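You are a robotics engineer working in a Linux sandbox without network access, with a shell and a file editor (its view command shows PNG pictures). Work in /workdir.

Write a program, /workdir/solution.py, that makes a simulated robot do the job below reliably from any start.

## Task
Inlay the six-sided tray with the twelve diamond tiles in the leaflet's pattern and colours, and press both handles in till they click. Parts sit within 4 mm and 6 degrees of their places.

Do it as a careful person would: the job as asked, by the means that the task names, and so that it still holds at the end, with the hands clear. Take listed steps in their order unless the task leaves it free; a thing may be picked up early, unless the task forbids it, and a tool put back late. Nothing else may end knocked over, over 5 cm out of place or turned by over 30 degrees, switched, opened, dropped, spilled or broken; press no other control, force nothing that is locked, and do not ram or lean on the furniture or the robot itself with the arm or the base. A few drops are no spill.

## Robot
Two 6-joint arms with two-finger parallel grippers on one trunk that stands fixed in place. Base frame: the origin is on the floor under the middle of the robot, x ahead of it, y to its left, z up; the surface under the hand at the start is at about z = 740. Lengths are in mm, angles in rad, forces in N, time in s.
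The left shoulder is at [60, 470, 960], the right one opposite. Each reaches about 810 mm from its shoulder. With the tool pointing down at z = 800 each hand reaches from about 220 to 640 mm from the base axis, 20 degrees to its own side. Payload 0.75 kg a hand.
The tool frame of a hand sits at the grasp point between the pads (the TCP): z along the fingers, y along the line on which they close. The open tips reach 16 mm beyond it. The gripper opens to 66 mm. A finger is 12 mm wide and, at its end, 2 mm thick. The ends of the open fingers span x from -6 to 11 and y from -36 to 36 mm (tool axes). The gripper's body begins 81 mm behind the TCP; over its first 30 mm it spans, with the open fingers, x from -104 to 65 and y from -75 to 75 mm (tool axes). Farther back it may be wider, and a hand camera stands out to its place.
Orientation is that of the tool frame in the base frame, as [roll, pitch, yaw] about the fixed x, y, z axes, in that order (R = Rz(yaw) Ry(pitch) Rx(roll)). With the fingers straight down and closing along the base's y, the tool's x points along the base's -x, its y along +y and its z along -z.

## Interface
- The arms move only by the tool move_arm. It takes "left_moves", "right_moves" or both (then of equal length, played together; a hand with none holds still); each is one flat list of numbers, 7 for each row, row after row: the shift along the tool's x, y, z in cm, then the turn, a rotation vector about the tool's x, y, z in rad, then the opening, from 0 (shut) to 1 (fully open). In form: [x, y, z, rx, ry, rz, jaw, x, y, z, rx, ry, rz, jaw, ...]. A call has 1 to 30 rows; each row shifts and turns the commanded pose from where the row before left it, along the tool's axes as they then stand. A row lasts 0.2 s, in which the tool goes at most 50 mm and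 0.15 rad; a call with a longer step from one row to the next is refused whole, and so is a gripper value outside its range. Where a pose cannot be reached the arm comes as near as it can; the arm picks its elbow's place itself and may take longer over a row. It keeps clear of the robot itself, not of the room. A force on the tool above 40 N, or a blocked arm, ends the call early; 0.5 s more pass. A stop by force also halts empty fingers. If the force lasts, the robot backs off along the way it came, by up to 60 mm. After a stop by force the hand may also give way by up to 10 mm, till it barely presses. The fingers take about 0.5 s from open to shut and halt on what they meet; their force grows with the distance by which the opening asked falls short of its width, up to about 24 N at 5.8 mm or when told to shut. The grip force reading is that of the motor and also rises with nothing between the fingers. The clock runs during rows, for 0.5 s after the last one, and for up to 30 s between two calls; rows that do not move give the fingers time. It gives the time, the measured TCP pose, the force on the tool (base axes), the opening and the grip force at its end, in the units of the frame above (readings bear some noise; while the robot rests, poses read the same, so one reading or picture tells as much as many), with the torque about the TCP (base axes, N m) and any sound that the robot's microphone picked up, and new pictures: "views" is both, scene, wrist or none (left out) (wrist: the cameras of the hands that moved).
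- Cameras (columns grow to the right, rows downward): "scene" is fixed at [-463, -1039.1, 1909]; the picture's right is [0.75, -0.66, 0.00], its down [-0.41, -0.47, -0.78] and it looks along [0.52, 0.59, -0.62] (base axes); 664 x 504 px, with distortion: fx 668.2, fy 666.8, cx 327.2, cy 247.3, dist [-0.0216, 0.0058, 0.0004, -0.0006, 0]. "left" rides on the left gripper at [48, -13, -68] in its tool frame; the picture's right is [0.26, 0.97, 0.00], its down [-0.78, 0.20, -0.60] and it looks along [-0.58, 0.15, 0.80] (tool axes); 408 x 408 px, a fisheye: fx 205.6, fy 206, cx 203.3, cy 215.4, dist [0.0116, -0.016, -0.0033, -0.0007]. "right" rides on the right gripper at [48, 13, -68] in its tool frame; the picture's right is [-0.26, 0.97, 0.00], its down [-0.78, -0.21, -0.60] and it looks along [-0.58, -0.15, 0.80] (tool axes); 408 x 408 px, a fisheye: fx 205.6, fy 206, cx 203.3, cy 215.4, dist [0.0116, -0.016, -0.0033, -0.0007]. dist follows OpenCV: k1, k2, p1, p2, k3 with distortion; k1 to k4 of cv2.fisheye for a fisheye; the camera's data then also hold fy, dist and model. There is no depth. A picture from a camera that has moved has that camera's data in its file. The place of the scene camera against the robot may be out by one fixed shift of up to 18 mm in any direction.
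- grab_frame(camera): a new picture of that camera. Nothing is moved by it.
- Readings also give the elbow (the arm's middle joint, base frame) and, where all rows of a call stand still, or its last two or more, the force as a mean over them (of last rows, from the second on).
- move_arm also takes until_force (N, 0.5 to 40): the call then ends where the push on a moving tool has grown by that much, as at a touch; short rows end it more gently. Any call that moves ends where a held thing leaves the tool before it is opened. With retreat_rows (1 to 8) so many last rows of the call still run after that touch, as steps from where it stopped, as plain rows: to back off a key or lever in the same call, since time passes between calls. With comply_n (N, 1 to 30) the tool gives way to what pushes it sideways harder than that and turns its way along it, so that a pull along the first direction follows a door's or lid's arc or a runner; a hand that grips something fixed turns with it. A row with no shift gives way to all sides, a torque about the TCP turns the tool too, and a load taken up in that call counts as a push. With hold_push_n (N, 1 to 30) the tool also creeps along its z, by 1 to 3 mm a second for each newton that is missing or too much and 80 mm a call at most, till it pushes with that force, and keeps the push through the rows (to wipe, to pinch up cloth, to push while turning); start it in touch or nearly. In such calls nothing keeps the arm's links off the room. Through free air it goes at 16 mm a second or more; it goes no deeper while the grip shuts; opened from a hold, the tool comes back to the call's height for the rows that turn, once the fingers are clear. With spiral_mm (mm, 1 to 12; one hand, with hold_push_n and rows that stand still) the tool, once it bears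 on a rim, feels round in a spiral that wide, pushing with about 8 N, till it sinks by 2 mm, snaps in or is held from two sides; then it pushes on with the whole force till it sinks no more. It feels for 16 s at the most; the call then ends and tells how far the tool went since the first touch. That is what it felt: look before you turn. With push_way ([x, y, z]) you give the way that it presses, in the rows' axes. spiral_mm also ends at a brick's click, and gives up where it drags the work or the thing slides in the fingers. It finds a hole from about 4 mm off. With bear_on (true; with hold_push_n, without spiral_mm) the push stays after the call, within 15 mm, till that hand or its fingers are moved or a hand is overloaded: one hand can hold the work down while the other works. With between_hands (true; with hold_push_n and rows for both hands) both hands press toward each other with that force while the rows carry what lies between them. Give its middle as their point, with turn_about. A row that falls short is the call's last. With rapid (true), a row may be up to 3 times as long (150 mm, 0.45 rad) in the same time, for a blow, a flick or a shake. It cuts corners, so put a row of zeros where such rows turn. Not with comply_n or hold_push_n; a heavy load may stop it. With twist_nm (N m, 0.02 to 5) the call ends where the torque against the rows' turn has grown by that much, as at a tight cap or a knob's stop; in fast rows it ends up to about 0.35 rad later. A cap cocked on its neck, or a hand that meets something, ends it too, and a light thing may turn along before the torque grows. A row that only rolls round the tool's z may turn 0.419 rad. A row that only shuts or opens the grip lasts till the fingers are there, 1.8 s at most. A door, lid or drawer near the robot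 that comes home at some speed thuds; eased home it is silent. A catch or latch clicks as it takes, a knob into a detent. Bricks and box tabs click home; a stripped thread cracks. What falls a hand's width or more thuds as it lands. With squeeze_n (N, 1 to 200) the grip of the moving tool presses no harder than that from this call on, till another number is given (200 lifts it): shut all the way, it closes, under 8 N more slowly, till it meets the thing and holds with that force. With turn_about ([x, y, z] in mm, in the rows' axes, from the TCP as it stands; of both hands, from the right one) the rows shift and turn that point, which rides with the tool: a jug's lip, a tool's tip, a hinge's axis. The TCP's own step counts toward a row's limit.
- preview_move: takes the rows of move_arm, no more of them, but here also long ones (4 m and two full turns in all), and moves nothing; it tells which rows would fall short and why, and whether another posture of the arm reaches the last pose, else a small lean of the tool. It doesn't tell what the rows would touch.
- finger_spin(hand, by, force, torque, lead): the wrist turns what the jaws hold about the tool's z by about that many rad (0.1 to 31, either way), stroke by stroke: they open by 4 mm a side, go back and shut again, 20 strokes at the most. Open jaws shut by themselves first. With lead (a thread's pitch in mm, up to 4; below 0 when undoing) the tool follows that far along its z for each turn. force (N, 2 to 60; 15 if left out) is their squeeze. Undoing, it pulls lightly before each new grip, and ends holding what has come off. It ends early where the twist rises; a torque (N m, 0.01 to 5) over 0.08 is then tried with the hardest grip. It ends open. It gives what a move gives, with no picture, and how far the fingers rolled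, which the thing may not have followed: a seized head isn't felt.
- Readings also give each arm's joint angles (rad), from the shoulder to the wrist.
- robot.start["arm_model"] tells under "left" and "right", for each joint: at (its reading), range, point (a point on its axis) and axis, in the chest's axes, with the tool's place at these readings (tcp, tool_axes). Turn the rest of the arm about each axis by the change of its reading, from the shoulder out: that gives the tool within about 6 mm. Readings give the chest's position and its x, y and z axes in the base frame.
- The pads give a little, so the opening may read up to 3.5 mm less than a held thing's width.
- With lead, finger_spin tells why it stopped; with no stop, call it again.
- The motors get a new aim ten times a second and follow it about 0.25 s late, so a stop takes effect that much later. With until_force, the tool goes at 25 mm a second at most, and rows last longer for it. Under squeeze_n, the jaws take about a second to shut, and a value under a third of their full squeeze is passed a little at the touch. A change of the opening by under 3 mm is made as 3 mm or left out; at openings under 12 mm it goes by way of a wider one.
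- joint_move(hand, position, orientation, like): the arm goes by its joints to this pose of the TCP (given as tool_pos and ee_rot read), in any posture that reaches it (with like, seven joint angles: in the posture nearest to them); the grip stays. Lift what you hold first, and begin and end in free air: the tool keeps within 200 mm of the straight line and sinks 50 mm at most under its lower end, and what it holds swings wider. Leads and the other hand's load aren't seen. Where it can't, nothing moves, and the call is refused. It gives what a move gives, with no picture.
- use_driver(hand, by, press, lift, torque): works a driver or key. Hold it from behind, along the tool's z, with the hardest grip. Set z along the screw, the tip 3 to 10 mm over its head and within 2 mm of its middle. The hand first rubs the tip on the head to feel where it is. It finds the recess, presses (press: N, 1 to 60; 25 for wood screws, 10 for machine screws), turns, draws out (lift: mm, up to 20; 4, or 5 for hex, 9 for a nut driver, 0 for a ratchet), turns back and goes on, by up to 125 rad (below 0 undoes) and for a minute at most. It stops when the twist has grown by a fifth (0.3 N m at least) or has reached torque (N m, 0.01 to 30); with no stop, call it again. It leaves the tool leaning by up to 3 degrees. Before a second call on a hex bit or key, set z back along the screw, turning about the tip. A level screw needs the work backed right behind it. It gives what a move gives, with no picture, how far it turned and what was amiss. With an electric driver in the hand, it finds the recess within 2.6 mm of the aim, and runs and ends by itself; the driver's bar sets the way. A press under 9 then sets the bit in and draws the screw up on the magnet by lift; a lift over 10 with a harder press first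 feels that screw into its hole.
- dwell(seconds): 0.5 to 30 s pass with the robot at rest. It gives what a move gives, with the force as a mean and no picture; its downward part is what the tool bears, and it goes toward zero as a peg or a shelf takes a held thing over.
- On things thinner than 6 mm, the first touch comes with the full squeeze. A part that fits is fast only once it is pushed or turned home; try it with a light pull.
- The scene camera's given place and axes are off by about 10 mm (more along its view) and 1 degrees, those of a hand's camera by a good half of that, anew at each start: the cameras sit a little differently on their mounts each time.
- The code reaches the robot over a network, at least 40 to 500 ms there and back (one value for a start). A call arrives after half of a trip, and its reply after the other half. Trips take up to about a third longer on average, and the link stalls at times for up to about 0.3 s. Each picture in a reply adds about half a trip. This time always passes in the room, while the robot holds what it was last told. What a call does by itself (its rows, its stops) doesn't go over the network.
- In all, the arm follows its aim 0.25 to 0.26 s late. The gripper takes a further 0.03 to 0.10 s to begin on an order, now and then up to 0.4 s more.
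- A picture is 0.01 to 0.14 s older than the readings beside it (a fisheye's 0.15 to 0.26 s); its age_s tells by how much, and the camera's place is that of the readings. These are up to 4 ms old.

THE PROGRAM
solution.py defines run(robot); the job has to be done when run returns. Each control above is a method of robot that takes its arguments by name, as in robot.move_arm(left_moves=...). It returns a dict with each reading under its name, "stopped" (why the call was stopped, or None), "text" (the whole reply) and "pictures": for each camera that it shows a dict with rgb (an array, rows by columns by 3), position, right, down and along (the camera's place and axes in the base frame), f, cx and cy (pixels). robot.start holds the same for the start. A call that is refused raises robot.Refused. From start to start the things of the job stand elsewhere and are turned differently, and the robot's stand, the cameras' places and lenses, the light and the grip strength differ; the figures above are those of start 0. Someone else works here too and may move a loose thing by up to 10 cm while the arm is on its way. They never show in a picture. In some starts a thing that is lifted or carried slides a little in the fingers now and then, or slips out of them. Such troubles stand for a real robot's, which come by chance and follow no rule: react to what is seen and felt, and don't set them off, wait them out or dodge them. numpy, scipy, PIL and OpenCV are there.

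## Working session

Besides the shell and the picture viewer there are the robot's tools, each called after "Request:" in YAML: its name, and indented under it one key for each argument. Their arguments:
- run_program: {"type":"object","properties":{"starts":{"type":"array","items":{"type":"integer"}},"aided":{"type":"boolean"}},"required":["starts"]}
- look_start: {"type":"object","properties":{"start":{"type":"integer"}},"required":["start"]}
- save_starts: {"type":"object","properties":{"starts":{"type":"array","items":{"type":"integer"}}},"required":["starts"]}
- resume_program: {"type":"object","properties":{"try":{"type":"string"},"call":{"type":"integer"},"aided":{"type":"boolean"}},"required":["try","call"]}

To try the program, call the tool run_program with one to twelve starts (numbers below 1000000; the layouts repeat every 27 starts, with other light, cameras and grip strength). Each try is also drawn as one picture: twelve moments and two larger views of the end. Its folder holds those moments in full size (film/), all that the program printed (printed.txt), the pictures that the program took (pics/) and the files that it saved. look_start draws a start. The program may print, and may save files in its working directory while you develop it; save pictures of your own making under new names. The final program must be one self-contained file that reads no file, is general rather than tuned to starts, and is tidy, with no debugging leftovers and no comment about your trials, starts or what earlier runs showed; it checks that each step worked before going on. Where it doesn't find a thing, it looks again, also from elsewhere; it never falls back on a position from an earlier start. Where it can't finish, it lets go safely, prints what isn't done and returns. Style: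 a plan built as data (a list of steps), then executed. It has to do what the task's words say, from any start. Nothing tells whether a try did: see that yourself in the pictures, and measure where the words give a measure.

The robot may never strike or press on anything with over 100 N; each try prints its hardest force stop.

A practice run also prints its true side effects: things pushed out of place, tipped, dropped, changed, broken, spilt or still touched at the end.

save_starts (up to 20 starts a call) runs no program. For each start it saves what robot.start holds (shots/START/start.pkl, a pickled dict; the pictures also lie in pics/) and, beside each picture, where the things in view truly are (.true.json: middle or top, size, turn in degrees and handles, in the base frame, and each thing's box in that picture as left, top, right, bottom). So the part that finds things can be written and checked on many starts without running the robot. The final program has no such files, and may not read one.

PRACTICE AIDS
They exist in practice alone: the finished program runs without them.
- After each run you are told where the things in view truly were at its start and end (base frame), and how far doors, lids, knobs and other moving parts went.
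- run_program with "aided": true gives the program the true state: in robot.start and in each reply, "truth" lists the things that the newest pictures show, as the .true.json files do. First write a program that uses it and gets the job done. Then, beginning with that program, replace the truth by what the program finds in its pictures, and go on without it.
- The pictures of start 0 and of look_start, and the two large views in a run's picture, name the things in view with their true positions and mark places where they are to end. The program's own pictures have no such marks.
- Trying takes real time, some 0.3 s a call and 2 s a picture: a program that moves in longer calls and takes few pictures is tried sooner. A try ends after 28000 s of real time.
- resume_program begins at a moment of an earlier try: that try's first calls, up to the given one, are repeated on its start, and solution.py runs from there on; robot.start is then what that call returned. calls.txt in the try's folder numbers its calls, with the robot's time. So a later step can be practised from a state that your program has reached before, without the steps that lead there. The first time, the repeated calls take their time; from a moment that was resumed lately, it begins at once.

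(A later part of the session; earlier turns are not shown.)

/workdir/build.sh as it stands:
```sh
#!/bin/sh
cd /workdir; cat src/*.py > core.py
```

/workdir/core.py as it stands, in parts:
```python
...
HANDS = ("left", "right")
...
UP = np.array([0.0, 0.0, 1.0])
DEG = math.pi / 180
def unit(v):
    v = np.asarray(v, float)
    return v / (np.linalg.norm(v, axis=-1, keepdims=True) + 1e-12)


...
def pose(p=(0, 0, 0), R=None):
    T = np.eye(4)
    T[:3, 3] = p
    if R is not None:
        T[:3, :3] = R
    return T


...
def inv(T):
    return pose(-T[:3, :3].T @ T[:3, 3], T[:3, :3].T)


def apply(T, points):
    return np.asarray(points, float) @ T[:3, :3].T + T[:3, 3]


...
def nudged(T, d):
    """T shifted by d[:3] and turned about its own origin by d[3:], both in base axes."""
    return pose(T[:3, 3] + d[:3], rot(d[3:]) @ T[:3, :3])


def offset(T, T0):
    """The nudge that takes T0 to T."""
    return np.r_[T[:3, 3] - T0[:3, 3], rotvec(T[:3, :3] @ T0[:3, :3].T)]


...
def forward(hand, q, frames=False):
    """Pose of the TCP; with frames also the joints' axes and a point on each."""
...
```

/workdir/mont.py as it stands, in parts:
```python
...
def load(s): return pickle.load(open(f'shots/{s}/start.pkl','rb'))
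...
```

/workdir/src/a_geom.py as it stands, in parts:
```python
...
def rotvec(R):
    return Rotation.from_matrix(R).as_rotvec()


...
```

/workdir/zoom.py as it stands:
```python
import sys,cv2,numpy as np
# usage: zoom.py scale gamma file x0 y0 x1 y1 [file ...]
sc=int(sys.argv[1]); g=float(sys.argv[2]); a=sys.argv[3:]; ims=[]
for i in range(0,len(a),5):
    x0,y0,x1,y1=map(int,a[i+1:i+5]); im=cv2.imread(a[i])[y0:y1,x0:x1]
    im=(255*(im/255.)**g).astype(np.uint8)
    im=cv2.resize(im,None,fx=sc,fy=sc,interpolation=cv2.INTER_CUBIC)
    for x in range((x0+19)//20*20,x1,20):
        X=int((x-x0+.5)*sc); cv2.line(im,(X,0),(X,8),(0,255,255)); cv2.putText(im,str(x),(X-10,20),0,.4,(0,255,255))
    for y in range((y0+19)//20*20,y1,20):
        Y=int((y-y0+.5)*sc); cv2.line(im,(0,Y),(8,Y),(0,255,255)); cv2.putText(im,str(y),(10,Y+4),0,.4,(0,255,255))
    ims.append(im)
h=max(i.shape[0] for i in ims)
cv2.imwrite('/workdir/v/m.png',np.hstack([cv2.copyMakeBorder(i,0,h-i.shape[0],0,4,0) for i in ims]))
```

```bash
cd /workdir; cat > an1.py <<'E'
from core import *
import pickle
np.set_printoptions(precision=1,suppress=True,linewidth=200)
def loads(h,q):
    T,ax,pt=forward(h,q,True)
    c=[(pt[1]+pt[2])/2,(pt[2]+pt[3])/2,pt[3]+80*T[:3,2]-15*T[:3,0]]; m=[.8,.8,.9]; first=[2,3,6]
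    t=np.zeros(6)
    for ci,mi,f in zip(c,m,first): t[:f]+=(np.cross(ci-pt[:f],[0,0,-9.81*mi])*ax[:f]).sum(1)/1000
    return t
if __name__=='__main__':
  for i,(run,h) in enumerate(itertools.product(['007_start20','007_start6','007_start13'],HANDS)):
    D=[d for d in pickle.load(open(f'runs/{run}/data.pkl','rb')) if d[0]==h]
    qc=np.array([d[2] for d in D]); q=np.array([(d[3]+d[4])/2 for d in D]); e=(q-qc)*1000; dq=np.r_[np.zeros((1,6)),np.diff(qc,axis=0)]
    tau=np.array([loads(h,a) for a in q]); m=np.array([d[1] in 'ab' for d in D])
    print(run,h, 'pose-vs-joint noise',np.std([(d[3]-d[4])*1000 for d in D],axis=0))
    for j in range(6):
        mm=m&(np.abs(dq[:,j])>.035); s=np.sign(dq[mm,j]); t=tau[mm,j]
        A=np.c_[np.ones_like(s),t,-s,-s*np.abs(t)]; x=np.linalg.lstsq(A,e[mm,j],rcond=1e-6)[0]; r=e[mm,j]-A@x
        print('   ',j,x,'tau',np.array([t.min(),t.max()]),'res up/down %.1f %.1f'%(r[s>0].std(),r[s<0].std()),'mean up/down %.1f %.1f'%(e[mm,j][s>0].mean(),e[mm,j][s<0].mean()))
E
python3 an1.py
```

```text
007_start20 left pose-vs-joint noise [0.7 1.  1.4 1.3 1.4 1.2]
    0 [-0.3  0.   0.4  0. ] tau [0. 0.] res up/down 2.1 2.9 mean up/down -0.7 0.1
    1 [ 6.   1.9 13.3 -0. ] tau [6.7 9.7] res up/down 3.5 4.1 mean up/down 9.6 35.2
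    2 [-16.6   7.6  14.7  -2.2] tau [3.3 4. ] res up/down 7.8 6.9 mean up/down 5.4 18.4
    3 [-2.6  7.2  2.1  2.1] tau [-0.3  0.4] res up/down 3.0 3.7 mean up/down -4.8 0.1
    4 [-2.4 -3.7  3.  -7.7] tau [-0.2  0.4] res up/down 4.6 4.6 mean up/down -4.6 -1.3
    5 [ 2.   8.6  3.4 39.4] tau [-0.  0.] res up/down 3.9 4.4 mean up/down -1.9 5.9
007_start20 right pose-vs-joint noise [0.7 1.  1.8 1.2 1.6 1.3]
    0 [ 1.2  0.  -0.6  0. ] tau [0. 0.] res up/down 2.9 2.2 mean up/down 1.8 0.6
    1 [-7.4  3.8  2.2  1.4] tau [ 7.6 10.1] res up/down 4.9 4.7 mean up/down 13.0 43.0
    2 [1.2 1.1 8.9 0.1] tau [3.4 4.2] res up/down 8.9 9.1 mean up/down -4.2 14.8
    3 [-1.5 14.4  2.7 -0.3] tau [-0.3  0.4] res up/down 2.5 3.2 mean up/down -2.5 3.0
    4 [1.6 7.3 1.4 2.9] tau [-0.1  0.5] res up/down 5.2 6.4 mean up/down 0.7 4.7
    5 [-1.4 23.3  4.4 -6. ] tau [-0.  0.] res up/down 5.0 4.1 mean up/down -5.6 3.0
007_start6 left pose-vs-joint noise [0.7 1.1 1.9 1.3 1.5 1.2]
    0 [0.4 0.  1.7 0. ] tau [0. 0.] res up/down 2.2 1.7 mean up/down -1.3 2.1
    1 [15.   1.   5.4  1. ] tau [ 7.4 10. ] res up/down 3.4 3.2 mean up/down 9.3 38.5
    2 [-19.1   8.2   9.5  -0.6] tau [3.5 4.1] res up/down 6.8 6.2 mean up/down 5.1 20.1
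    3 [-1.5  8.3  2.3 -0.2] tau [-0.4  0.4] res up/down 3.2 3.0 mean up/down -3.4 1.3
    4 [-2.   4.7  0.8  5.5] tau [-0.2  0.4] res up/down 4.5 4.4 mean up/down -3.0 0.6
    5 [  1.9  53.6   2.6 143.8] tau [-0.  0.] res up/down 3.5 3.6 mean up/down -2.3 6.4
007_start6 right pose-vs-joint noise [0.7 1.1 1.8 1.4 1.5 1.4]
    0 [-0.  0.  1.  0.] tau [0. 0.] res up/down 1.7 2.0 mean up/down -1.1 1.0
    1 [-4.1  3.3  8.2  0.6] tau [ 7.  10.2] res up/down 4.5 3.3 mean up/down 11.5 37.7
    2 [ 47.7 -11.2  28.7  -6.1] tau [3.3 4.1] res up/down 6.0 7.8 mean up/down 0.1 11.5
    3 [ 0.6 10.3  2.2  1.3] tau [-0.3  0.5] res up/down 3.2 3.0 mean up/down -1.4 3.6
    4 [ 1.8 11.1  1.2  3.5] tau [-0.2  0.5] res up/down 4.4 4.8 mean up/down 1.4 5.2
    5 [ -0.7  16.9   5.8 -46.7] tau [-0.  0.] res up/down 3.4 3.6 mean up/down -6.1 4.5
007_start13 left pose-vs-joint noise [0.7 0.9 1.3 1.3 1.2 1.5]
    0 [2.3 0.  0.3 0. ] tau [0. 0.] res up/down 3.0 2.5 mean up/down 2.0 2.6
    1 [18.5  0.4  4.2  1.1] tau [6.  9.8] res up/down 5.2 5.9 mean up/down 8.2 35.1
    2 [ 8.3  1.1 19.3 -3.1] tau [3.2 4.1] res up/down 10.6 9.5 mean up/down 4.2 20.1
    3 [-5.3 11.8  2.4 -0.9] tau [-0.3  0.4] res up/down 5.0 3.9 mean up/down -7.1 -2.5
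    4 [-2.7 10.1  1.   5.2] tau [-0.2  0.4] res up/down 6.5 6.4 mean up/down -3.3 0.8
    5 [ 7.1 68.7  3.7 17.5] tau [-0.  0.] res up/down 6.1 4.6 mean up/down 3.2 10.8
007_start13 right pose-vs-joint noise [0.6 1.4 2.8 1.1 1.9 1.2]
    0 [ 0.1  0.  -0.7  0. ] tau [0. 0.] res up/down 3.0 2.4 mean up/down 0.8 -0.6
    1 [-55.9   9.   34.9  -2.2] tau [ 8.4 10.3] res up/down 13.5 10.2 mean up/down 16.1 42.7
    2 [105.3 -26.6  70.  -16.5] tau [3.4 4.2] res up/down 22.2 32.1 mean up/down -4.4 4.8
    3 [-1.6 14.7  1.6  4.5] tau [-0.4  0.4] res up/down 3.9 2.7 mean up/down -3.4 1.5
    4 [ 6.3 -2.3  0.5  5.7] tau [-0.2  0.5] res up/down 17.2 10.7 mean up/down 4.0 7.7
    5 [  1.   83.5   4.4 110.6] tau [-0.  0.] res up/down 4.9 6.9 mean up/down -4.9 6.8
```

```bash
cd /workdir; python3 - <<'E'
from an1 import *
D=[d for d in pickle.load(open(f'runs/007_start13/data.pkl','rb')) if d[0]=='left']
qc=np.array([d[2] for d in D]); q=np.array([(d[3]+d[4])/2 for d in D]); e=(q-qc)*1000; dq=np.r_[np.zeros((1,6)),np.diff(qc,axis=0)]
for i in range(5,40): print(D[i][1][:1],''.join('+' if a>0 else '-' for a in dq[i]),e[i].round(0), (qc[i]/DEG).round(0) if D[i][1]=='far' else '')
E
```

```text
f -+-++- [ 3.  7. 13. -2.  2.  5.] [-33.  37.  78.   2.  67. -94.]
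a -+--++ [ 1.  9. 10.  5.  2. -4.] 
b +-++-- [ -0.  39. -13.  -4.   8.  10.] 
a +-++-- [ 4. 37. -3. -9.  5. 15.] 
b -+--++ [ 0.  9. 16. -1.  0. -2.] 
f --+--+ [ 2. 27.  3. -8.  2.  7.] [-41.  13. 112.  -8.  33.  28.]
a --+--- [ 5. 29. -4. -1.  7. 11.] 
b ++-+++ [-2. 12. 14.  4. -1. -1.] 
a ++-+++ [-3.  9. 18. -2. -4.  2.] 
b --+--- [ 4. 32.  2.  0.  1. 11.] 
f -+--++ [ 2.  2. 26.  5. -1.  2.] [-43.  40.  59. -15.  78.  34.]
a ++-+-+ [ 2. -1. 37. -5. -5.  3.] 
b --+-+- [  1.  21.  33.  -2. -16.  10.] 
a --+-+- [  0.  27.  25.   2. -13.   8.] 
b ++-+-+ [ -1.   3.  40.  -4. -15.  -1.] 
f ++-+++ [-2.  7. 23.  2. -3. -3.] [-32.  50.  36. -11.  92.  89.]
a --++++ [ 4. 38. 11. -3. -7.  0.] 
b ++---- [ 4. 11. 17.  5. -3.  8.] 
a ++---- [ 7. 14. 12.  2.  0.  8.] 
b --++++ [ 3. 35. 13.  1. -7.  1.] 
f --++-- [  6.  18.  33.  -5. -16.  11.] [-43.  45.  48.  -3.  75. -13.]
a --++-+ [ 4. 34. 13. -6. -5.  3.] 
b ++--+- [ 2.  5. 25. -3. -5.  6.] 
a ++--+- [ 7.  6. 28. -4. -8. 12.] 
b --++-+ [ 2. 36. 14. -4. -6. -2.] 
f +-+--+ [-3. 13.  3.  3. -2. -4.] [-26.  42.  67. -19.  70.  68.]
a ++---- [-1. 18. 10. -2. -5.  8.] 
b --++++ [ 0. 41. -5. -1.  5. -3.] 
a --++++ [ 4. 35.  8. -4. -4.  3.] 
b ++---- [ 4.  5. 24.  4.  0.  8.] 
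f +-++-- [-1. 33.  9. -7.  3.  9.] [-26.  31.  80. -18.  52.  63.]
a ++--++ [ 1.  2. 33. -6. -8. 12.] 
b --++-- [-1. 35.  3. -0.  1.  2.] 
a --++-- [ 1. 43. -9. -7. 10.  7.] 
b ++--++ [-3. 12. 13. -2.  1.  1.] 
```

```bash
cd /workdir; cat > src/c_shapes.py <<'E'

# ---------------------------------------------------------------- the things' shapes

BOARD_THICK, BOARD_HALF = 15.0, (175.0, 430.0)
TRAY_ON_BOARD = 20.0                        # the tray's middle lies this far beyond the board's
RIM_OUT, RIM_IN, RIM_TOP, FLOOR = 112.5, 98.0, 20.0, 12.0
LUG_HALF, LUG_OUT, LUG_TOP = 54.0, 136.5, 20.0
HOLE_X, HOLE_Y, HOLE_RADIUS = 36.0, 124.5, 3.3
TILE_LONG, TILE_SHORT, TILE_THICK = 47.8, 27.6, 12.0      # half diagonals
TILE_WIDTH = 2 * TILE_LONG * TILE_SHORT / math.hypot(TILE_LONG, TILE_SHORT)
TILE_CORNERS = np.array([[TILE_LONG, 0], [0, TILE_SHORT], [-TILE_LONG, 0], [0, -TILE_SHORT]])


def hexagon(apothem):
    a = np.arange(6) * 60 * DEG
    return np.c_[np.cos(a), np.sin(a)] * apothem / math.cos(30 * DEG)


def rectangle(x0, x1, y0, y1):
    (x0, x1), (y0, y1) = sorted((x0, x1)), sorted((y0, y1))
    return np.array([[x0, y0], [x1, y0], [x1, y1], [x0, y1]], float)


def at_height(outline, z):
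    return np.c_[outline, np.full(len(outline), z)]


def side_normals(outline):
    """Outward normals of a counter-clockwise outline."""
    d = unit(np.roll(outline, -1, 0) - outline)
    return np.c_[d[:, 1], -d[:, 0]]


def prism(outline, z0, z1):
    """A convex solid as planes (n, c): inside is where n.x + c < 0."""
    n = side_normals(outline)
    return np.vstack([np.c_[n, np.zeros(len(n)), -(n * outline).sum(1)], [0, 0, 1, -z1], [0, 0, -1, z0]])


def placed(solid, T):
    return solid @ inv(T)


def blocked(eye, points, solids):
    """Which points a solid hides from the eye."""
    hidden = np.zeros(len(points), bool)
    ray = points - eye
    end = 1 - 0.7 / np.linalg.norm(ray, axis=1)
    for solid in solids:
        start, rate = solid[:, :3] @ eye + solid[:, 3], ray @ solid[:, :3].T
        t = -start / np.where(np.abs(rate) < 1e-9, 1e-9, rate)
        enter = np.where(rate < 0, t, 0).max(1)
        hidden |= enter < np.minimum(np.where(rate >= 0, t, 1).min(1), end)
    return hidden


# A row of an edge table: point, direction, way out of its face, outward normal of the wall
# it belongs to, whether that wall has to show (1), be hidden (-1) or either (0), the sign of
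# the step in brightness on the way out (0: any), and the number of the edge.
POINT, ALONG, OUT, WALL, FACING, STEP, EDGE = slice(0, 3), slice(3, 6), slice(6, 9), slice(9, 12), 12, 13, 14


def edge(a, b, out, wall=(0, 0, 0), facing=0, step=0, spacing=3.0, trim=2.5):
    a, b = np.asarray(a, float), np.asarray(b, float)
    length = np.linalg.norm(b - a)
    t = np.linspace(trim, length - trim, max(2, int(length / spacing)))
    rest = np.r_[unit(b - a), out, wall, facing, step, 0]
    return np.c_[a + t[:, None] * unit(b - a), np.tile(rest, (len(t), 1))]


def edge_table(edges):
    for number, rows in enumerate(edges):
        rows[:, EDGE] = number
    return np.vstack(edges)


def outline_sides(outline, z):
    corners = at_height(outline, z)
    return zip(corners, np.roll(corners, -1, 0), at_height(side_normals(outline), 0))


def moved_edges(edges, T):
    out = edges.copy()
    out[:, POINT] = apply(T, edges[:, POINT])
    for part in (ALONG, OUT, WALL):
        out[:, part] = edges[:, part] @ T[:3, :3].T
    return out


def tray_edges():
    edges = []
    drop = (RIM_TOP - FLOOR) * UP
    outer = [side for side in outline_sides(hexagon(RIM_OUT), RIM_TOP) if abs(side[2][1]) < 0.9]
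    for s in (1, -1):
        lug = rectangle(-LUG_HALF, LUG_HALF, s * RIM_OUT, s * LUG_OUT)
        outer += [side for side in outline_sides(lug, LUG_TOP) if side[2][1] * s > -0.5]
        for x in (-HOLE_X, HOLE_X):
            a = np.arange(8) * 45 * DEG
            ring = np.c_[np.cos(a), np.sin(a), 0 * a]
            edges.append(np.c_[[x, s * HOLE_Y, LUG_TOP] + HOLE_RADIUS * ring, np.cross(UP, ring), ring,
                               np.tile([0, 0, 0, 0, 1, 0], (8, 1))])
    for a, b, n in outer:
        edges += [edge(a, b, n, n, -1, 1), edge(a, b, n, n, 1, -1)]
    for a, b, n in outline_sides(hexagon(RIM_IN), RIM_TOP):
        edges += [edge(a, b, -n, -n, 1, -1), edge(a - drop, b - drop, -n, -n, 1, 1)]
    return edge_table(edges)


def tray_solids():
    outer, inner = hexagon(RIM_OUT), hexagon(RIM_IN)
    walls = [np.array([inner[k - 1], outer[k - 1], outer[k], inner[k]]) for k in range(6)]
    return [prism(wall, 0, RIM_TOP) for wall in walls]


TRAY_EDGES, TRAY_SOLIDS = tray_edges(), tray_solids()
TILE_EDGES = edge_table([edge(a, b, n, n, trim=4) for a, b, n in outline_sides(TILE_CORNERS, 0)])
TILE_SOLID = prism(TILE_CORNERS, -TILE_THICK, 0)          # a tile's frame lies in its top face

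E
cat > src/d_vision.py <<'E'

# ---------------------------------------------------------------- pictures and edge fitting


class View:
    """A picture with its lens and the best known pose of its camera."""

    def __init__(self, picture):
        self.rgb = np.asarray(picture["rgb"], np.float32)
        self.focal = np.array([picture["f"], picture.get("fy", picture["f"])])
        self.centre = np.array([picture["cx"], picture["cy"]])
        self.dist = np.asarray(picture["dist"], float)
        self.fisheye = picture["model"] == "fisheye"
        u, _, vt = np.linalg.svd(np.array([picture["right"], picture["down"], picture["along"]]).T)
        self.read = pose(picture["position"], u @ vt)
        self.T = self.read.copy()
        rows, cols = np.indices(self.rgb.shape[:2])
        radius = np.hypot(cols - self.centre[0], rows - self.centre[1])
        self.usable = (radius < (214 if self.fisheye else 1e4)).astype(np.float32)

    def project(self, points, T=None):
        T = self.T if T is None else T
        c, k = (np.asarray(points, float) - T[:3, 3]) @ T[:3, :3], self.dist
        if self.fisheye:
            r = np.hypot(c[..., 0], c[..., 1]) + 1e-9
            t = np.arctan2(r, c[..., 2])
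            s = np.minimum(t, 1.3) ** 2
            xy = c[..., :2] * (t * (1 + s * (k[0] + s * (k[1] + s * (k[2] + s * k[3])))) / r)[..., None]
        else:
            xy = c[..., :2] / np.maximum(c[..., 2:], 1.0)
            s = np.minimum((xy ** 2).sum(-1, keepdims=True), 2.0)
            xy = xy * (1 + s * (k[0] + s * k[1]))
        return xy * self.focal + self.centre

    def sample(self, uv, image=None):
        uv = np.asarray(uv, np.float32)
        grid = uv.reshape(len(uv), -1, 2)
        values = cv2.remap(self.rgb if image is None else image, grid, None, cv2.INTER_LINEAR)
        return values.reshape(uv.shape[:-1] + values.shape[2:])

    def sees(self, uv):
        return self.sample(uv, self.usable) > 0.99


def shown_edges(view, edges, solids=()):
    """The rows of an edge table (base frame) that the view should show."""
    eye = view.T[:3, 3]
    to_eye = unit(eye - edges[:, POINT])
    facing = (to_eye * edges[:, WALL]).sum(1)
    keep = np.where(edges[:, FACING] > 0, facing > 0.3, (facing < -0.02) | (edges[:, FACING] == 0))
    keep &= view.sees(view.project(edges[:, POINT]))
    edges = edges[keep]
    return edges[~blocked(eye, edges[:, POINT] + 0.3 * UP, solids)] if len(edges) else edges


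def find_steps(view, edges, reach, inside=None):
    """Looks across each edge sample, up to reach pixels, for the step that it should make.

    inside is the colour of the edges' face (one, or one for each sample; NaN where unknown).
    Gives the places found, the edges' normals in the picture, and a weight for each.
    """
    p = edges[:, POINT]
    uv = view.project(p)
    along = unit(view.project(p + 0.1 * edges[:, ALONG]) - uv)
    normal = np.c_[along[:, 1], -along[:, 0]]
    normal *= np.sign(((view.project(p + 0.1 * edges[:, OUT]) - uv) * normal).sum(1))[:, None]
    s = np.arange(-round(2 * reach) - 6, round(2 * reach) + 7) / 2
    line = uv[:, None] + s[None, :, None] * normal[:, None]
    profile = sum(view.sample(line + k * along[:, None]) for k in (-1, 0, 1)) / 3
    slope = (profile[:, 4:] + 2 * profile[:, 3:-1] - 2 * profile[:, 1:-3] - profile[:, :-4])[:, 3:-3] / 4
    s, clear = s[5:-5], view.sees(line)
    clear = clear[:, 1:-9] & clear[:, 9:-1]
    strength = np.linalg.norm(slope, axis=2)
    step = edges[:, STEP, None]
    strength = np.where(step != 0, np.maximum(step * slope.sum(2) / math.sqrt(3), 0), strength)
    score = np.sqrt(strength / (profile[:, 5:-5].mean(2) + 40)) * np.exp(-0.7 * (s / reach) ** 2) * clear
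    if inside is not None:
        gap = np.log(profile[:, 1:-9] + 12) - np.log(np.reshape(inside, (-1, 1, 3)) + 12)
        light = gap.mean(2)
        unlike = (light / 0.35) ** 2 + ((gap - light[..., None]) ** 2).sum(2) / 0.14 ** 2
        score = score * np.exp(-0.5 * np.nan_to_num(unlike))
    peak = (strength[:, 1:-1] >= strength[:, :-2]) & (strength[:, 1:-1] > strength[:, 2:])
    score = score[:, 1:-1] * peak
    rows, best = np.arange(len(p)), score.argmax(1)
    a, b, c = (strength[rows, best + k] for k in range(3))
    where = s[best + 1] + 0.25 * np.clip((a - c) / np.minimum(a - 2 * b + c, -1e-6), -1, 1)
    weight = np.clip((score[rows, best] - 0.08) / 0.2, 0, 1) * (b > 3)
    return uv + where[:, None] * normal, normal, weight


def sensitivity(view, points, normal, pivot):
    """Pixels along each normal for a nudge of the points about the pivot."""
    uv = view.project(points)
    g = np.stack([((view.project(points + 0.05 * e) - uv) * normal).sum(1) / 0.05 for e in np.eye(3)], 1)
    return uv, np.c_[g, np.cross(points - pivot, g)]


def spread(shift, turn):
    """Information matrix of a pose known to shift (mm) and turn (degrees), each one number or three."""
    return np.diag(1 / np.r_[np.ones(3) * shift, np.ones(3) * turn * DEG] ** 2)


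class Fit:
    """A fitted pose: T, its information, and how many edge samples were sought and met."""

    def __init__(self, T, info, sought, met, sides):
        self.T, self.info, self.sought, self.met, self.sides = T, info, sought, met, sides
        self.share = met / max(sought, 1)


def fit_edges(views, edges, T, info, reaches, solids=(), colours=None, start=None):
    """Moves a body from its expected pose T (information info) till its edges lie on those seen.

    colours(view, rows, pose) gives the colour of the faces that those edge rows bound.
    """
    expected, T = T, T if start is None else start
    total, sought, met, sides = info, 0, 0, np.zeros(int(edges[:, EDGE].max()) + 1)
    for reach in reaches:
        found = []
        for view in views:
            rows = shown_edges(view, moved_edges(edges, T), solids(T) if callable(solids) else solids)
            if len(rows):
                uv, normal, weight = find_steps(view, rows, reach, colours and colours(view, rows, T))
                found.append((view, apply(inv(T), rows[:, POINT]), uv, normal, weight, rows[:, EDGE].astype(int)))
        for scale in np.maximum(np.array([0.6, 0.35, 0.2, 0.15]) * reach, 0.45):
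            total, pull = info.copy(), info @ offset(expected, T)
            sought, met, sides = 0, 0, np.zeros_like(sides)
            for view, local, uv, normal, weight, number in found:
                now, J = sensitivity(view, apply(T, local), normal, T[:3, 3])
                miss = ((uv - now) * normal).sum(1)
                w = weight / (1 + (miss / scale) ** 2) ** 2 / (1.0 + 0.25 * scale ** 2)
                total += J.T @ (J * w[:, None])
                pull += J.T @ (w * miss)
                good = (weight > 0.2) & (np.abs(miss) < 0.9)
                sought, met = sought + len(w), met + int(good.sum())
                sides += np.bincount(number[good], minlength=len(sides))
            T = nudged(T, np.linalg.solve(total, pull))
    return Fit(T, total, sought, met, sides)

E
./build.sh; cat > dbg.py <<'E'
from core import *
import pickle
np.set_printoptions(precision=2,suppress=True,linewidth=200)
def draw(view,edgesets=(),sc=2,gamma=0.7,found=None,text=None):
    im=(255*(np.clip(view.rgb[:,:,::-1],0,255)/255)**gamma).astype(np.uint8); im=cv2.resize(im,None,fx=sc,fy=sc,interpolation=cv2.INTER_CUBIC)
    if view.fisheye:
        m=cv2.resize(view.usable,None,fx=sc,fy=sc)<.5; im[m]=im[m]*0.6+np.array([60,0,40])
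    cols=[(0,0,255),(255,0,255),(0,255,0),(255,255,0),(0,255,255)]
    for i,e in enumerate(edgesets):
        if len(e)==0: continue
        for u in view.project(e[:,:3]):
            if np.abs(u).max()<2000: cv2.circle(im,tuple(np.round(((u+.5)*sc-.5)*16).astype(int)),12,cols[i%5],-1,cv2.LINE_AA,4)
    if text: cv2.putText(im,text,(3,16),0,0.55,(0,255,255),1)
    return im
def mosaic(ims,n,f='/workdir/v/m.png'):
    ims=list(ims)
    h=max(i.shape[0] for i in ims); w=max(i.shape[1] for i in ims)
    ims=[cv2.copyMakeBorder(i,0,h-i.shape[0],0,w-i.shape[1],0) for i in ims]
    while len(ims)%n: ims.append(np.zeros_like(ims[0]))
    cv2.imwrite(f,np.vstack([np.hstack(ims[i:i+n]) for i in range(0,len(ims),n)]))
E
python3 - <<'E'
from dbg import *
ims=[]
for run in ['007_start20','007_start6','007_start13']:
    D=pickle.load(open(f'runs/{run}/data.pkl','rb'))
    J=[d for d in D if d[1]=='jaw' and d[0]=='left']
    for d in J[0],J[2],J[4]: ims.append(draw(View(d[5]),sc=2,gamma=.5)[200:700,:])
mosaic([cv2.resize(i,None,fx=.8,fy=.8,interpolation=cv2.INTER_AREA) for i in ims],3)
E
```

```text
(no output)
```

View /workdir/v/m.png

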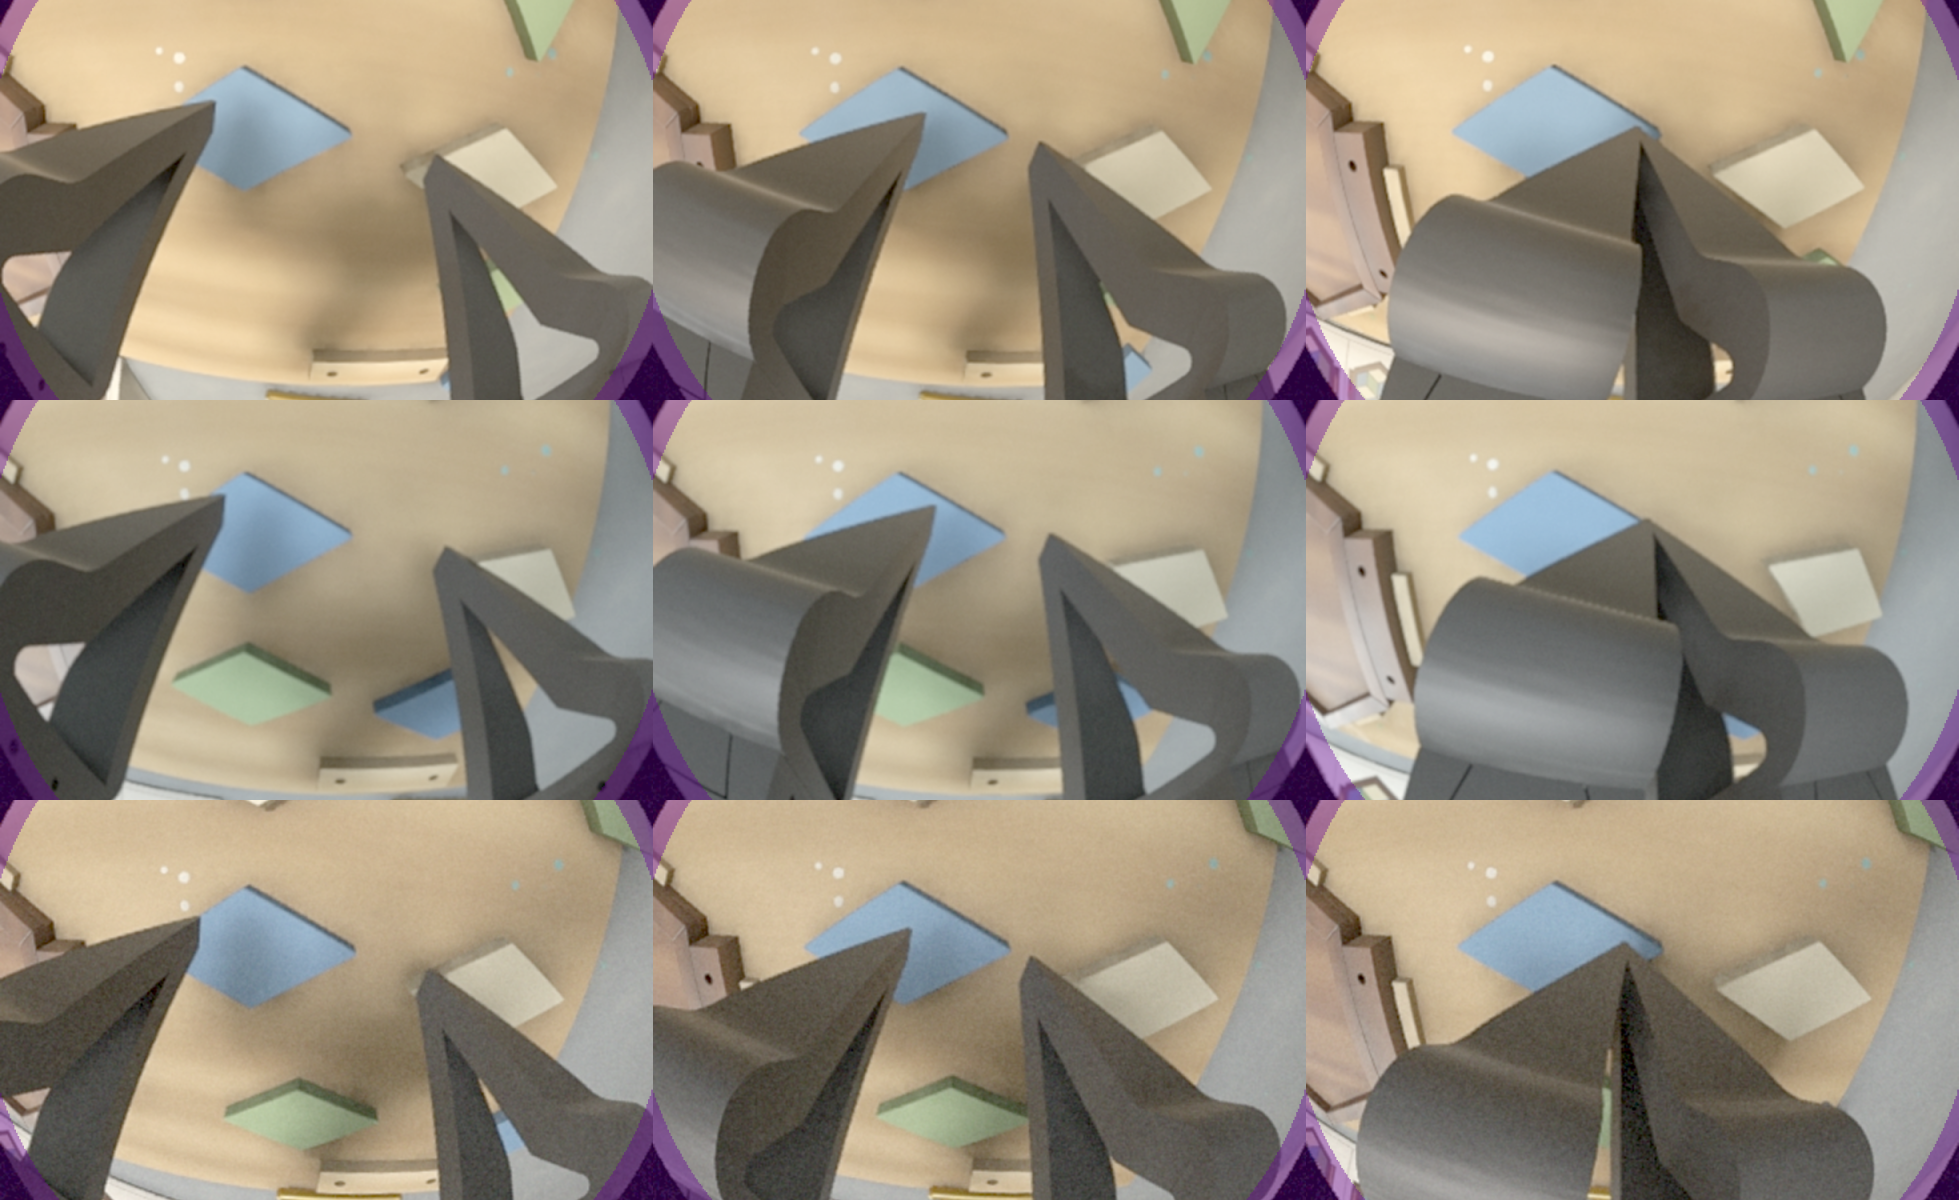

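```bash
cd /workdir; python3 - <<'E'
from dbg import *
D=pickle.load(open(f'runs/007_start20/data.pkl','rb'))
J=[d for d in D if d[1]=='jaw' and d[0]=='left']
print([d[6] for d in J])
for i in (0,2,3): cv2.imwrite(f'v/j{i}.png',J[i][5]['rgb'][:,:,::-1])
E
python3 zoom.py 4 0.5 v/j0.png 40 150 330 340 v/j2.png 120 150 320 340
```

```text
[66.0, 50.0, 33.0, 17.0, 0.0]
```

View /workdir/v/m.png

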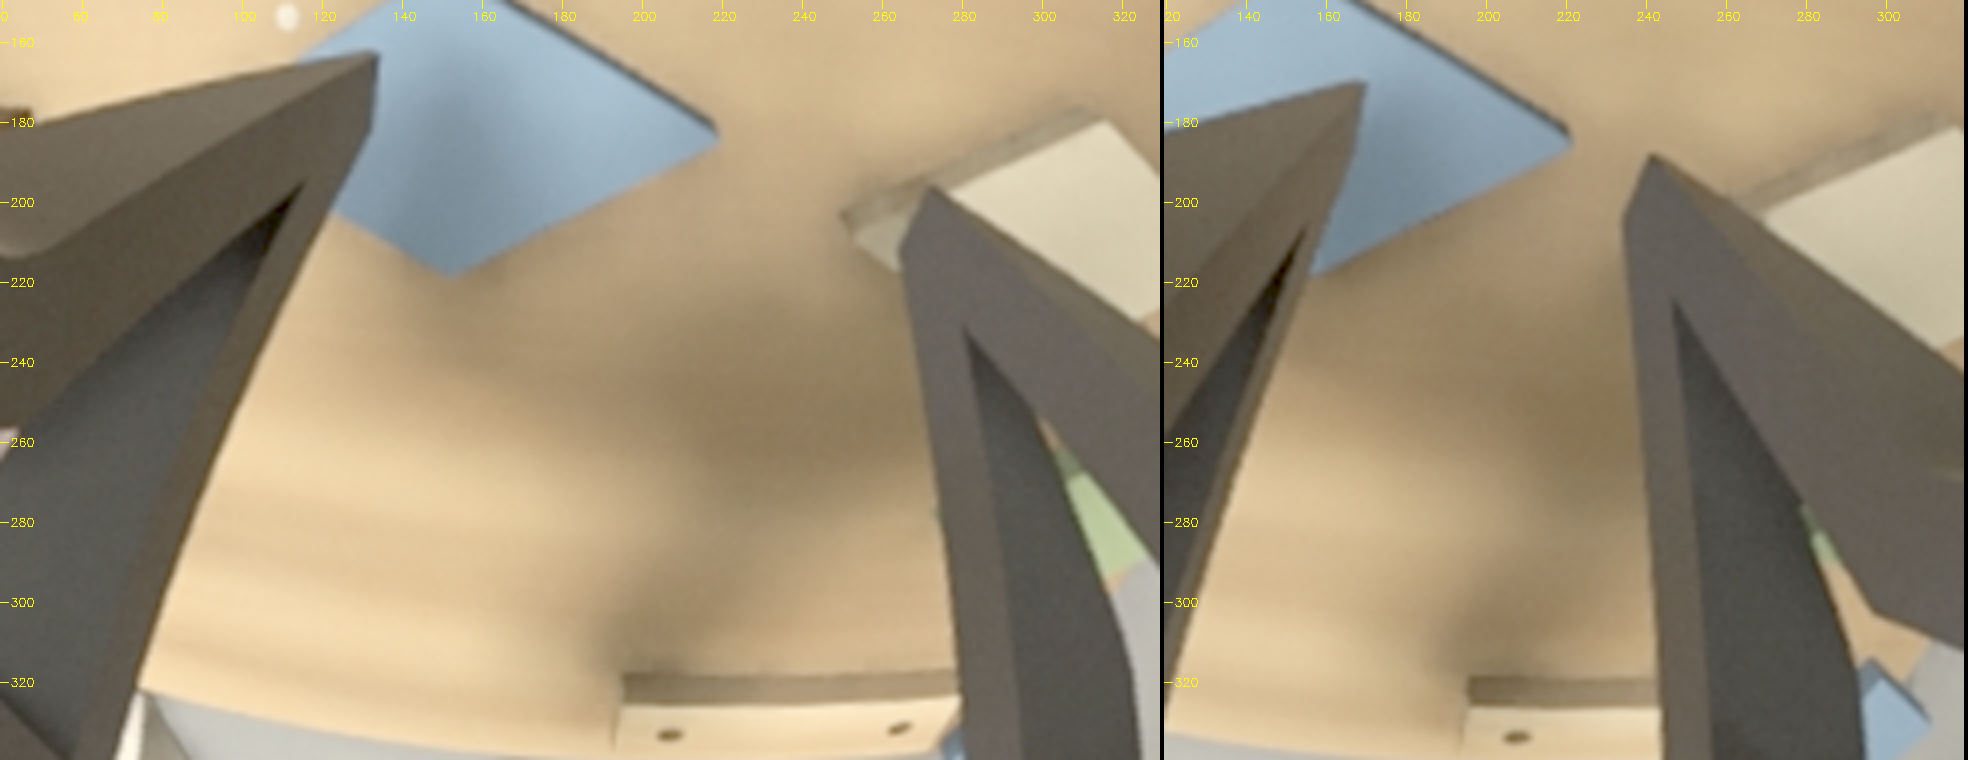

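```bash
cd /workdir; cat > an2.py <<'E'
from dbg import *
from scipy.optimize import least_squares
from lib import loadlog,rpy
# nominal mounts
M={}
for h in HANDS:
    Ts=[]
    for run in ['007_start20','007_start6','007_start13']:
        for d in pickle.load(open(f'runs/{run}/data.pkl','rb')):
            if d[0]==h and d[5]: Ts.append((inv(forward(h,d[3]))@View(d[5]).read,inv(forward(h,d[4]))@View(d[5]).read))
    M[h]=Ts[0][0]; 
    o=np.array([[offset(a,M[h]),offset(b,M[h])] for a,b in Ts]); M[h]=nudged(M[h],o.mean((0,1)))
    print(h,M[h][:3,3],rotvec(M[h][:3,:3]).round(4).tolist(),'vs joints',o[:,0].std(0)*[1,1,1,1e3,1e3,1e3],'vs pose',o[:,1].std(0)*[1,1,1,1e3,1e3,1e3])
pickle.dump(M,open('v/mount.pkl','wb'))
D=pickle.load(open(f'runs/007_start20/data.pkl','rb')); v=View(D[0][5])
obs=[(66,-1,0,(134,162)),(66,1,0,(272.5,195.5)),(33,-1,0,(170,170)),(33,1,0,(241,187.5)),(66,-1,1,(132,182)),(66,1,1,(263.5,212)),(33,-1,1,(166.5,189)),(33,1,1,(234,205))]
lo=[(66,-1,1,(74,320)),(66,1,1,(279,320)),(33,-1,1,(121,324)),(33,1,1,(243.5,320)),(66,-1,0,(49,180)),(66,1,0,(329,234)),(33,-1,0,(120,182)),(33,1,0,(319,243))]
def res(x):
    T=nudged(M['left'],np.r_[x[:3],0,0,0]); P=[np.array([x[3]/2,x[4],16]),np.array([-x[3]/2,0,16+x[5]])]
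    Dd=[np.array([x[6],x[7],-1]),np.array([x[8],x[9],-1])]
    r=[v.project((P[k]+[0,w/2,0])*[1,s,1],T)-uv for w,s,k,uv in obs]
    r+=[v.project((P[k]+x[10+i]*Dd[k]+[0,w/2,0])*[1,s,1],T)-uv for i,(w,s,k,uv) in enumerate(lo)]
    return np.concatenate(r)
s=least_squares(res,[0,0,0,10,0,0,0,.3,0,0]+[50]*8); print(s.x,s.fun.std())
E
python3 an2.py
```

```text
left [ 47.29 -12.65 -68.46] [-0.5448, -0.4189, 1.2639] vs joints [0.7  0.66 0.38 1.   1.04 1.28] vs pose [0.59 0.61 0.25 0.89 0.89 1.07]
right [ 47.53  12.57 -67.73] [-0.4491, -0.5835, 1.7592] vs joints [0.79 0.65 0.34 1.14 1.11 1.15] vs pose [0.77 0.66 0.23 1.04 0.87 0.95]
[-3.29  0.86  2.66 10.31 -0.06  0.45  0.15  0.6  -0.36  0.1  60.02 49.53 56.81 49.82 33.71 28.23 24.05 36.79] 0.2837183849837211
```

```bash
cd /workdir; cat > an3.py <<'E'
from dbg import *
from scipy.optimize import least_squares
M=pickle.load(open('v/mount.pkl','rb'))
def fedges(g,w):
    E=[]
    for s in (1,-1):
        A=np.array([g[0]/2,w/2+g[1],16]); B=np.array([-g[0]/2,w/2+g[2],16+g[3]]); m=[1,s,1]
        E+=[edge(A*m,B*m,[0,0,1],step=1,spacing=.8,trim=2), edge(B*m,(B+40*np.array([g[4],g[5],-1]))*m,[0,-s,0],step=1,spacing=2),
            edge(A*m,(A+22*np.array([g[6],g[7],-1]))*m,[1,s*.5,0],step=1,spacing=1.5)]
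    return edge_table(E)
g=np.array([10.3,0,0,0,-.36,.1,.15,.6])
sets=[]
for run in ['007_start20','007_start6','007_start13']:
    D=pickle.load(open(f'runs/{run}/data.pkl','rb'))
    for h in HANDS:
        J=[d for d in D if d[1]=='jaw' and d[0]==h][:3]; vs=[(View(d[5]),d[6]) for d in J]
        v=vs[0][0]; v.T=M[h]
        best=max((fit_edges([v],fedges(g,66),np.eye(4),spread(8,.7),[12,6,3,2],start=pose([a,b,0])) for a in(-7,0,7) for b in (-7,0,7)),key=lambda f:f.met)
        print(run,h,offset(best.T,np.eye(4)),best.met,best.sought)
        sets.append([h,vs,offset(best.T,np.eye(4))])
for it in range(3):
    obs=[]
    for i,(h,vs,d) in enumerate(sets):
        for v,w in vs:
            v.T=M[h]; E=moved_edges(fedges(g,w),nudged(np.eye(4),d)); uv,n,wt=find_steps(v,E,3)
            if w<40: wt=wt*((E[:,1]*SIDE[h]>0)|(E[:,EDGE]%3==2))
            obs.append((i,v,w,uv,n,wt))
    n0=[len(fedges(g,66))]
    def res(x):
        gg=x[:8]; r=[]
        for i,v,w,uv,n,wt in obs:
            E=fedges(gg,w)
            if len(E)!=len(uv): return np.ones(len(r0))*10
            r.append(((v.project(apply(nudged(np.eye(4),x[8+6*i:14+6*i]),E[:,:3]))-uv)*n).sum(1)*wt*.4)
        return np.concatenate(r+[(x[8:].reshape(-1,6)/[5,5,5,.01,.01,.01]).ravel()*.15])
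    x0=np.r_[g,np.concatenate([s[2] for s in sets])]; r0=res(x0)
    s=least_squares(res,x0,loss='soft_l1',f_scale=.15,x_scale='jac'); g=s.x[:8]
    for i in range(len(sets)): sets[i][2]=s.x[8+6*i:14+6*i]
    print(g.round(3).tolist(),s.fun.std()/.4)
for h,vs,d in sets: print(h,d[:3],d[3:]/DEG)
pickle.dump([(s[0],s[2]) for s in sets],open('v/fing.pkl','wb'))
mosaic([draw(vs[k][0],[moved_edges(fedges(g,vs[k][1]),nudged(np.eye(4),d))],3)[400:900,150:1100] for h,vs,d in sets[:2] for k in (0,2)],2)
E
python3 an3.py
```

```text
007_start20 left [ 3.1  -0.65 -1.57 -0.   -0.    0.01] 100 100
007_start20 right [ 1.98 -1.23  7.1  -0.01  0.    0.  ] 100 100
007_start6 left [ 5.68  1.99 -0.46  0.01  0.   -0.01] 98 100
007_start6 right [-3.11  5.21 -4.33 -0.   -0.    0.  ] 100 100
007_start13 left [ 0.28 -3.15 -6.72  0.    0.   -0.  ] 100 100
007_start13 right [ 6.56 -2.69 -0.43 -0.01  0.    0.01] 100 100
[10.356, 0.086, -0.073, -0.295, -0.356, 0.1, 0.15, 0.567] 0.21516925384077518
[10.356, 0.088, -0.073, -0.299, -0.356, 0.1, 0.15, 0.567] 0.21814613304512373
[10.356, 0.088, -0.073, -0.299, -0.356, 0.1, 0.15, 0.567] 0.2186754598453596
left [ 3.13 -0.66 -1.42] [ 0.01 -0.08  0.33]
right [ 2.05 -1.25  7.27] [-0.49  0.35 -0.09]
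left [ 5.76  1.9  -0.45] [ 0.53 -0.05 -0.57]
right [-3.02  5.3  -4.33] [-0.12 -0.11  0.35]
left [ 0.31 -3.18 -6.58] [ 0.25  0.24 -0.12]
right [ 6.59 -2.67 -0.24] [-0.37  0.35  0.29]
```

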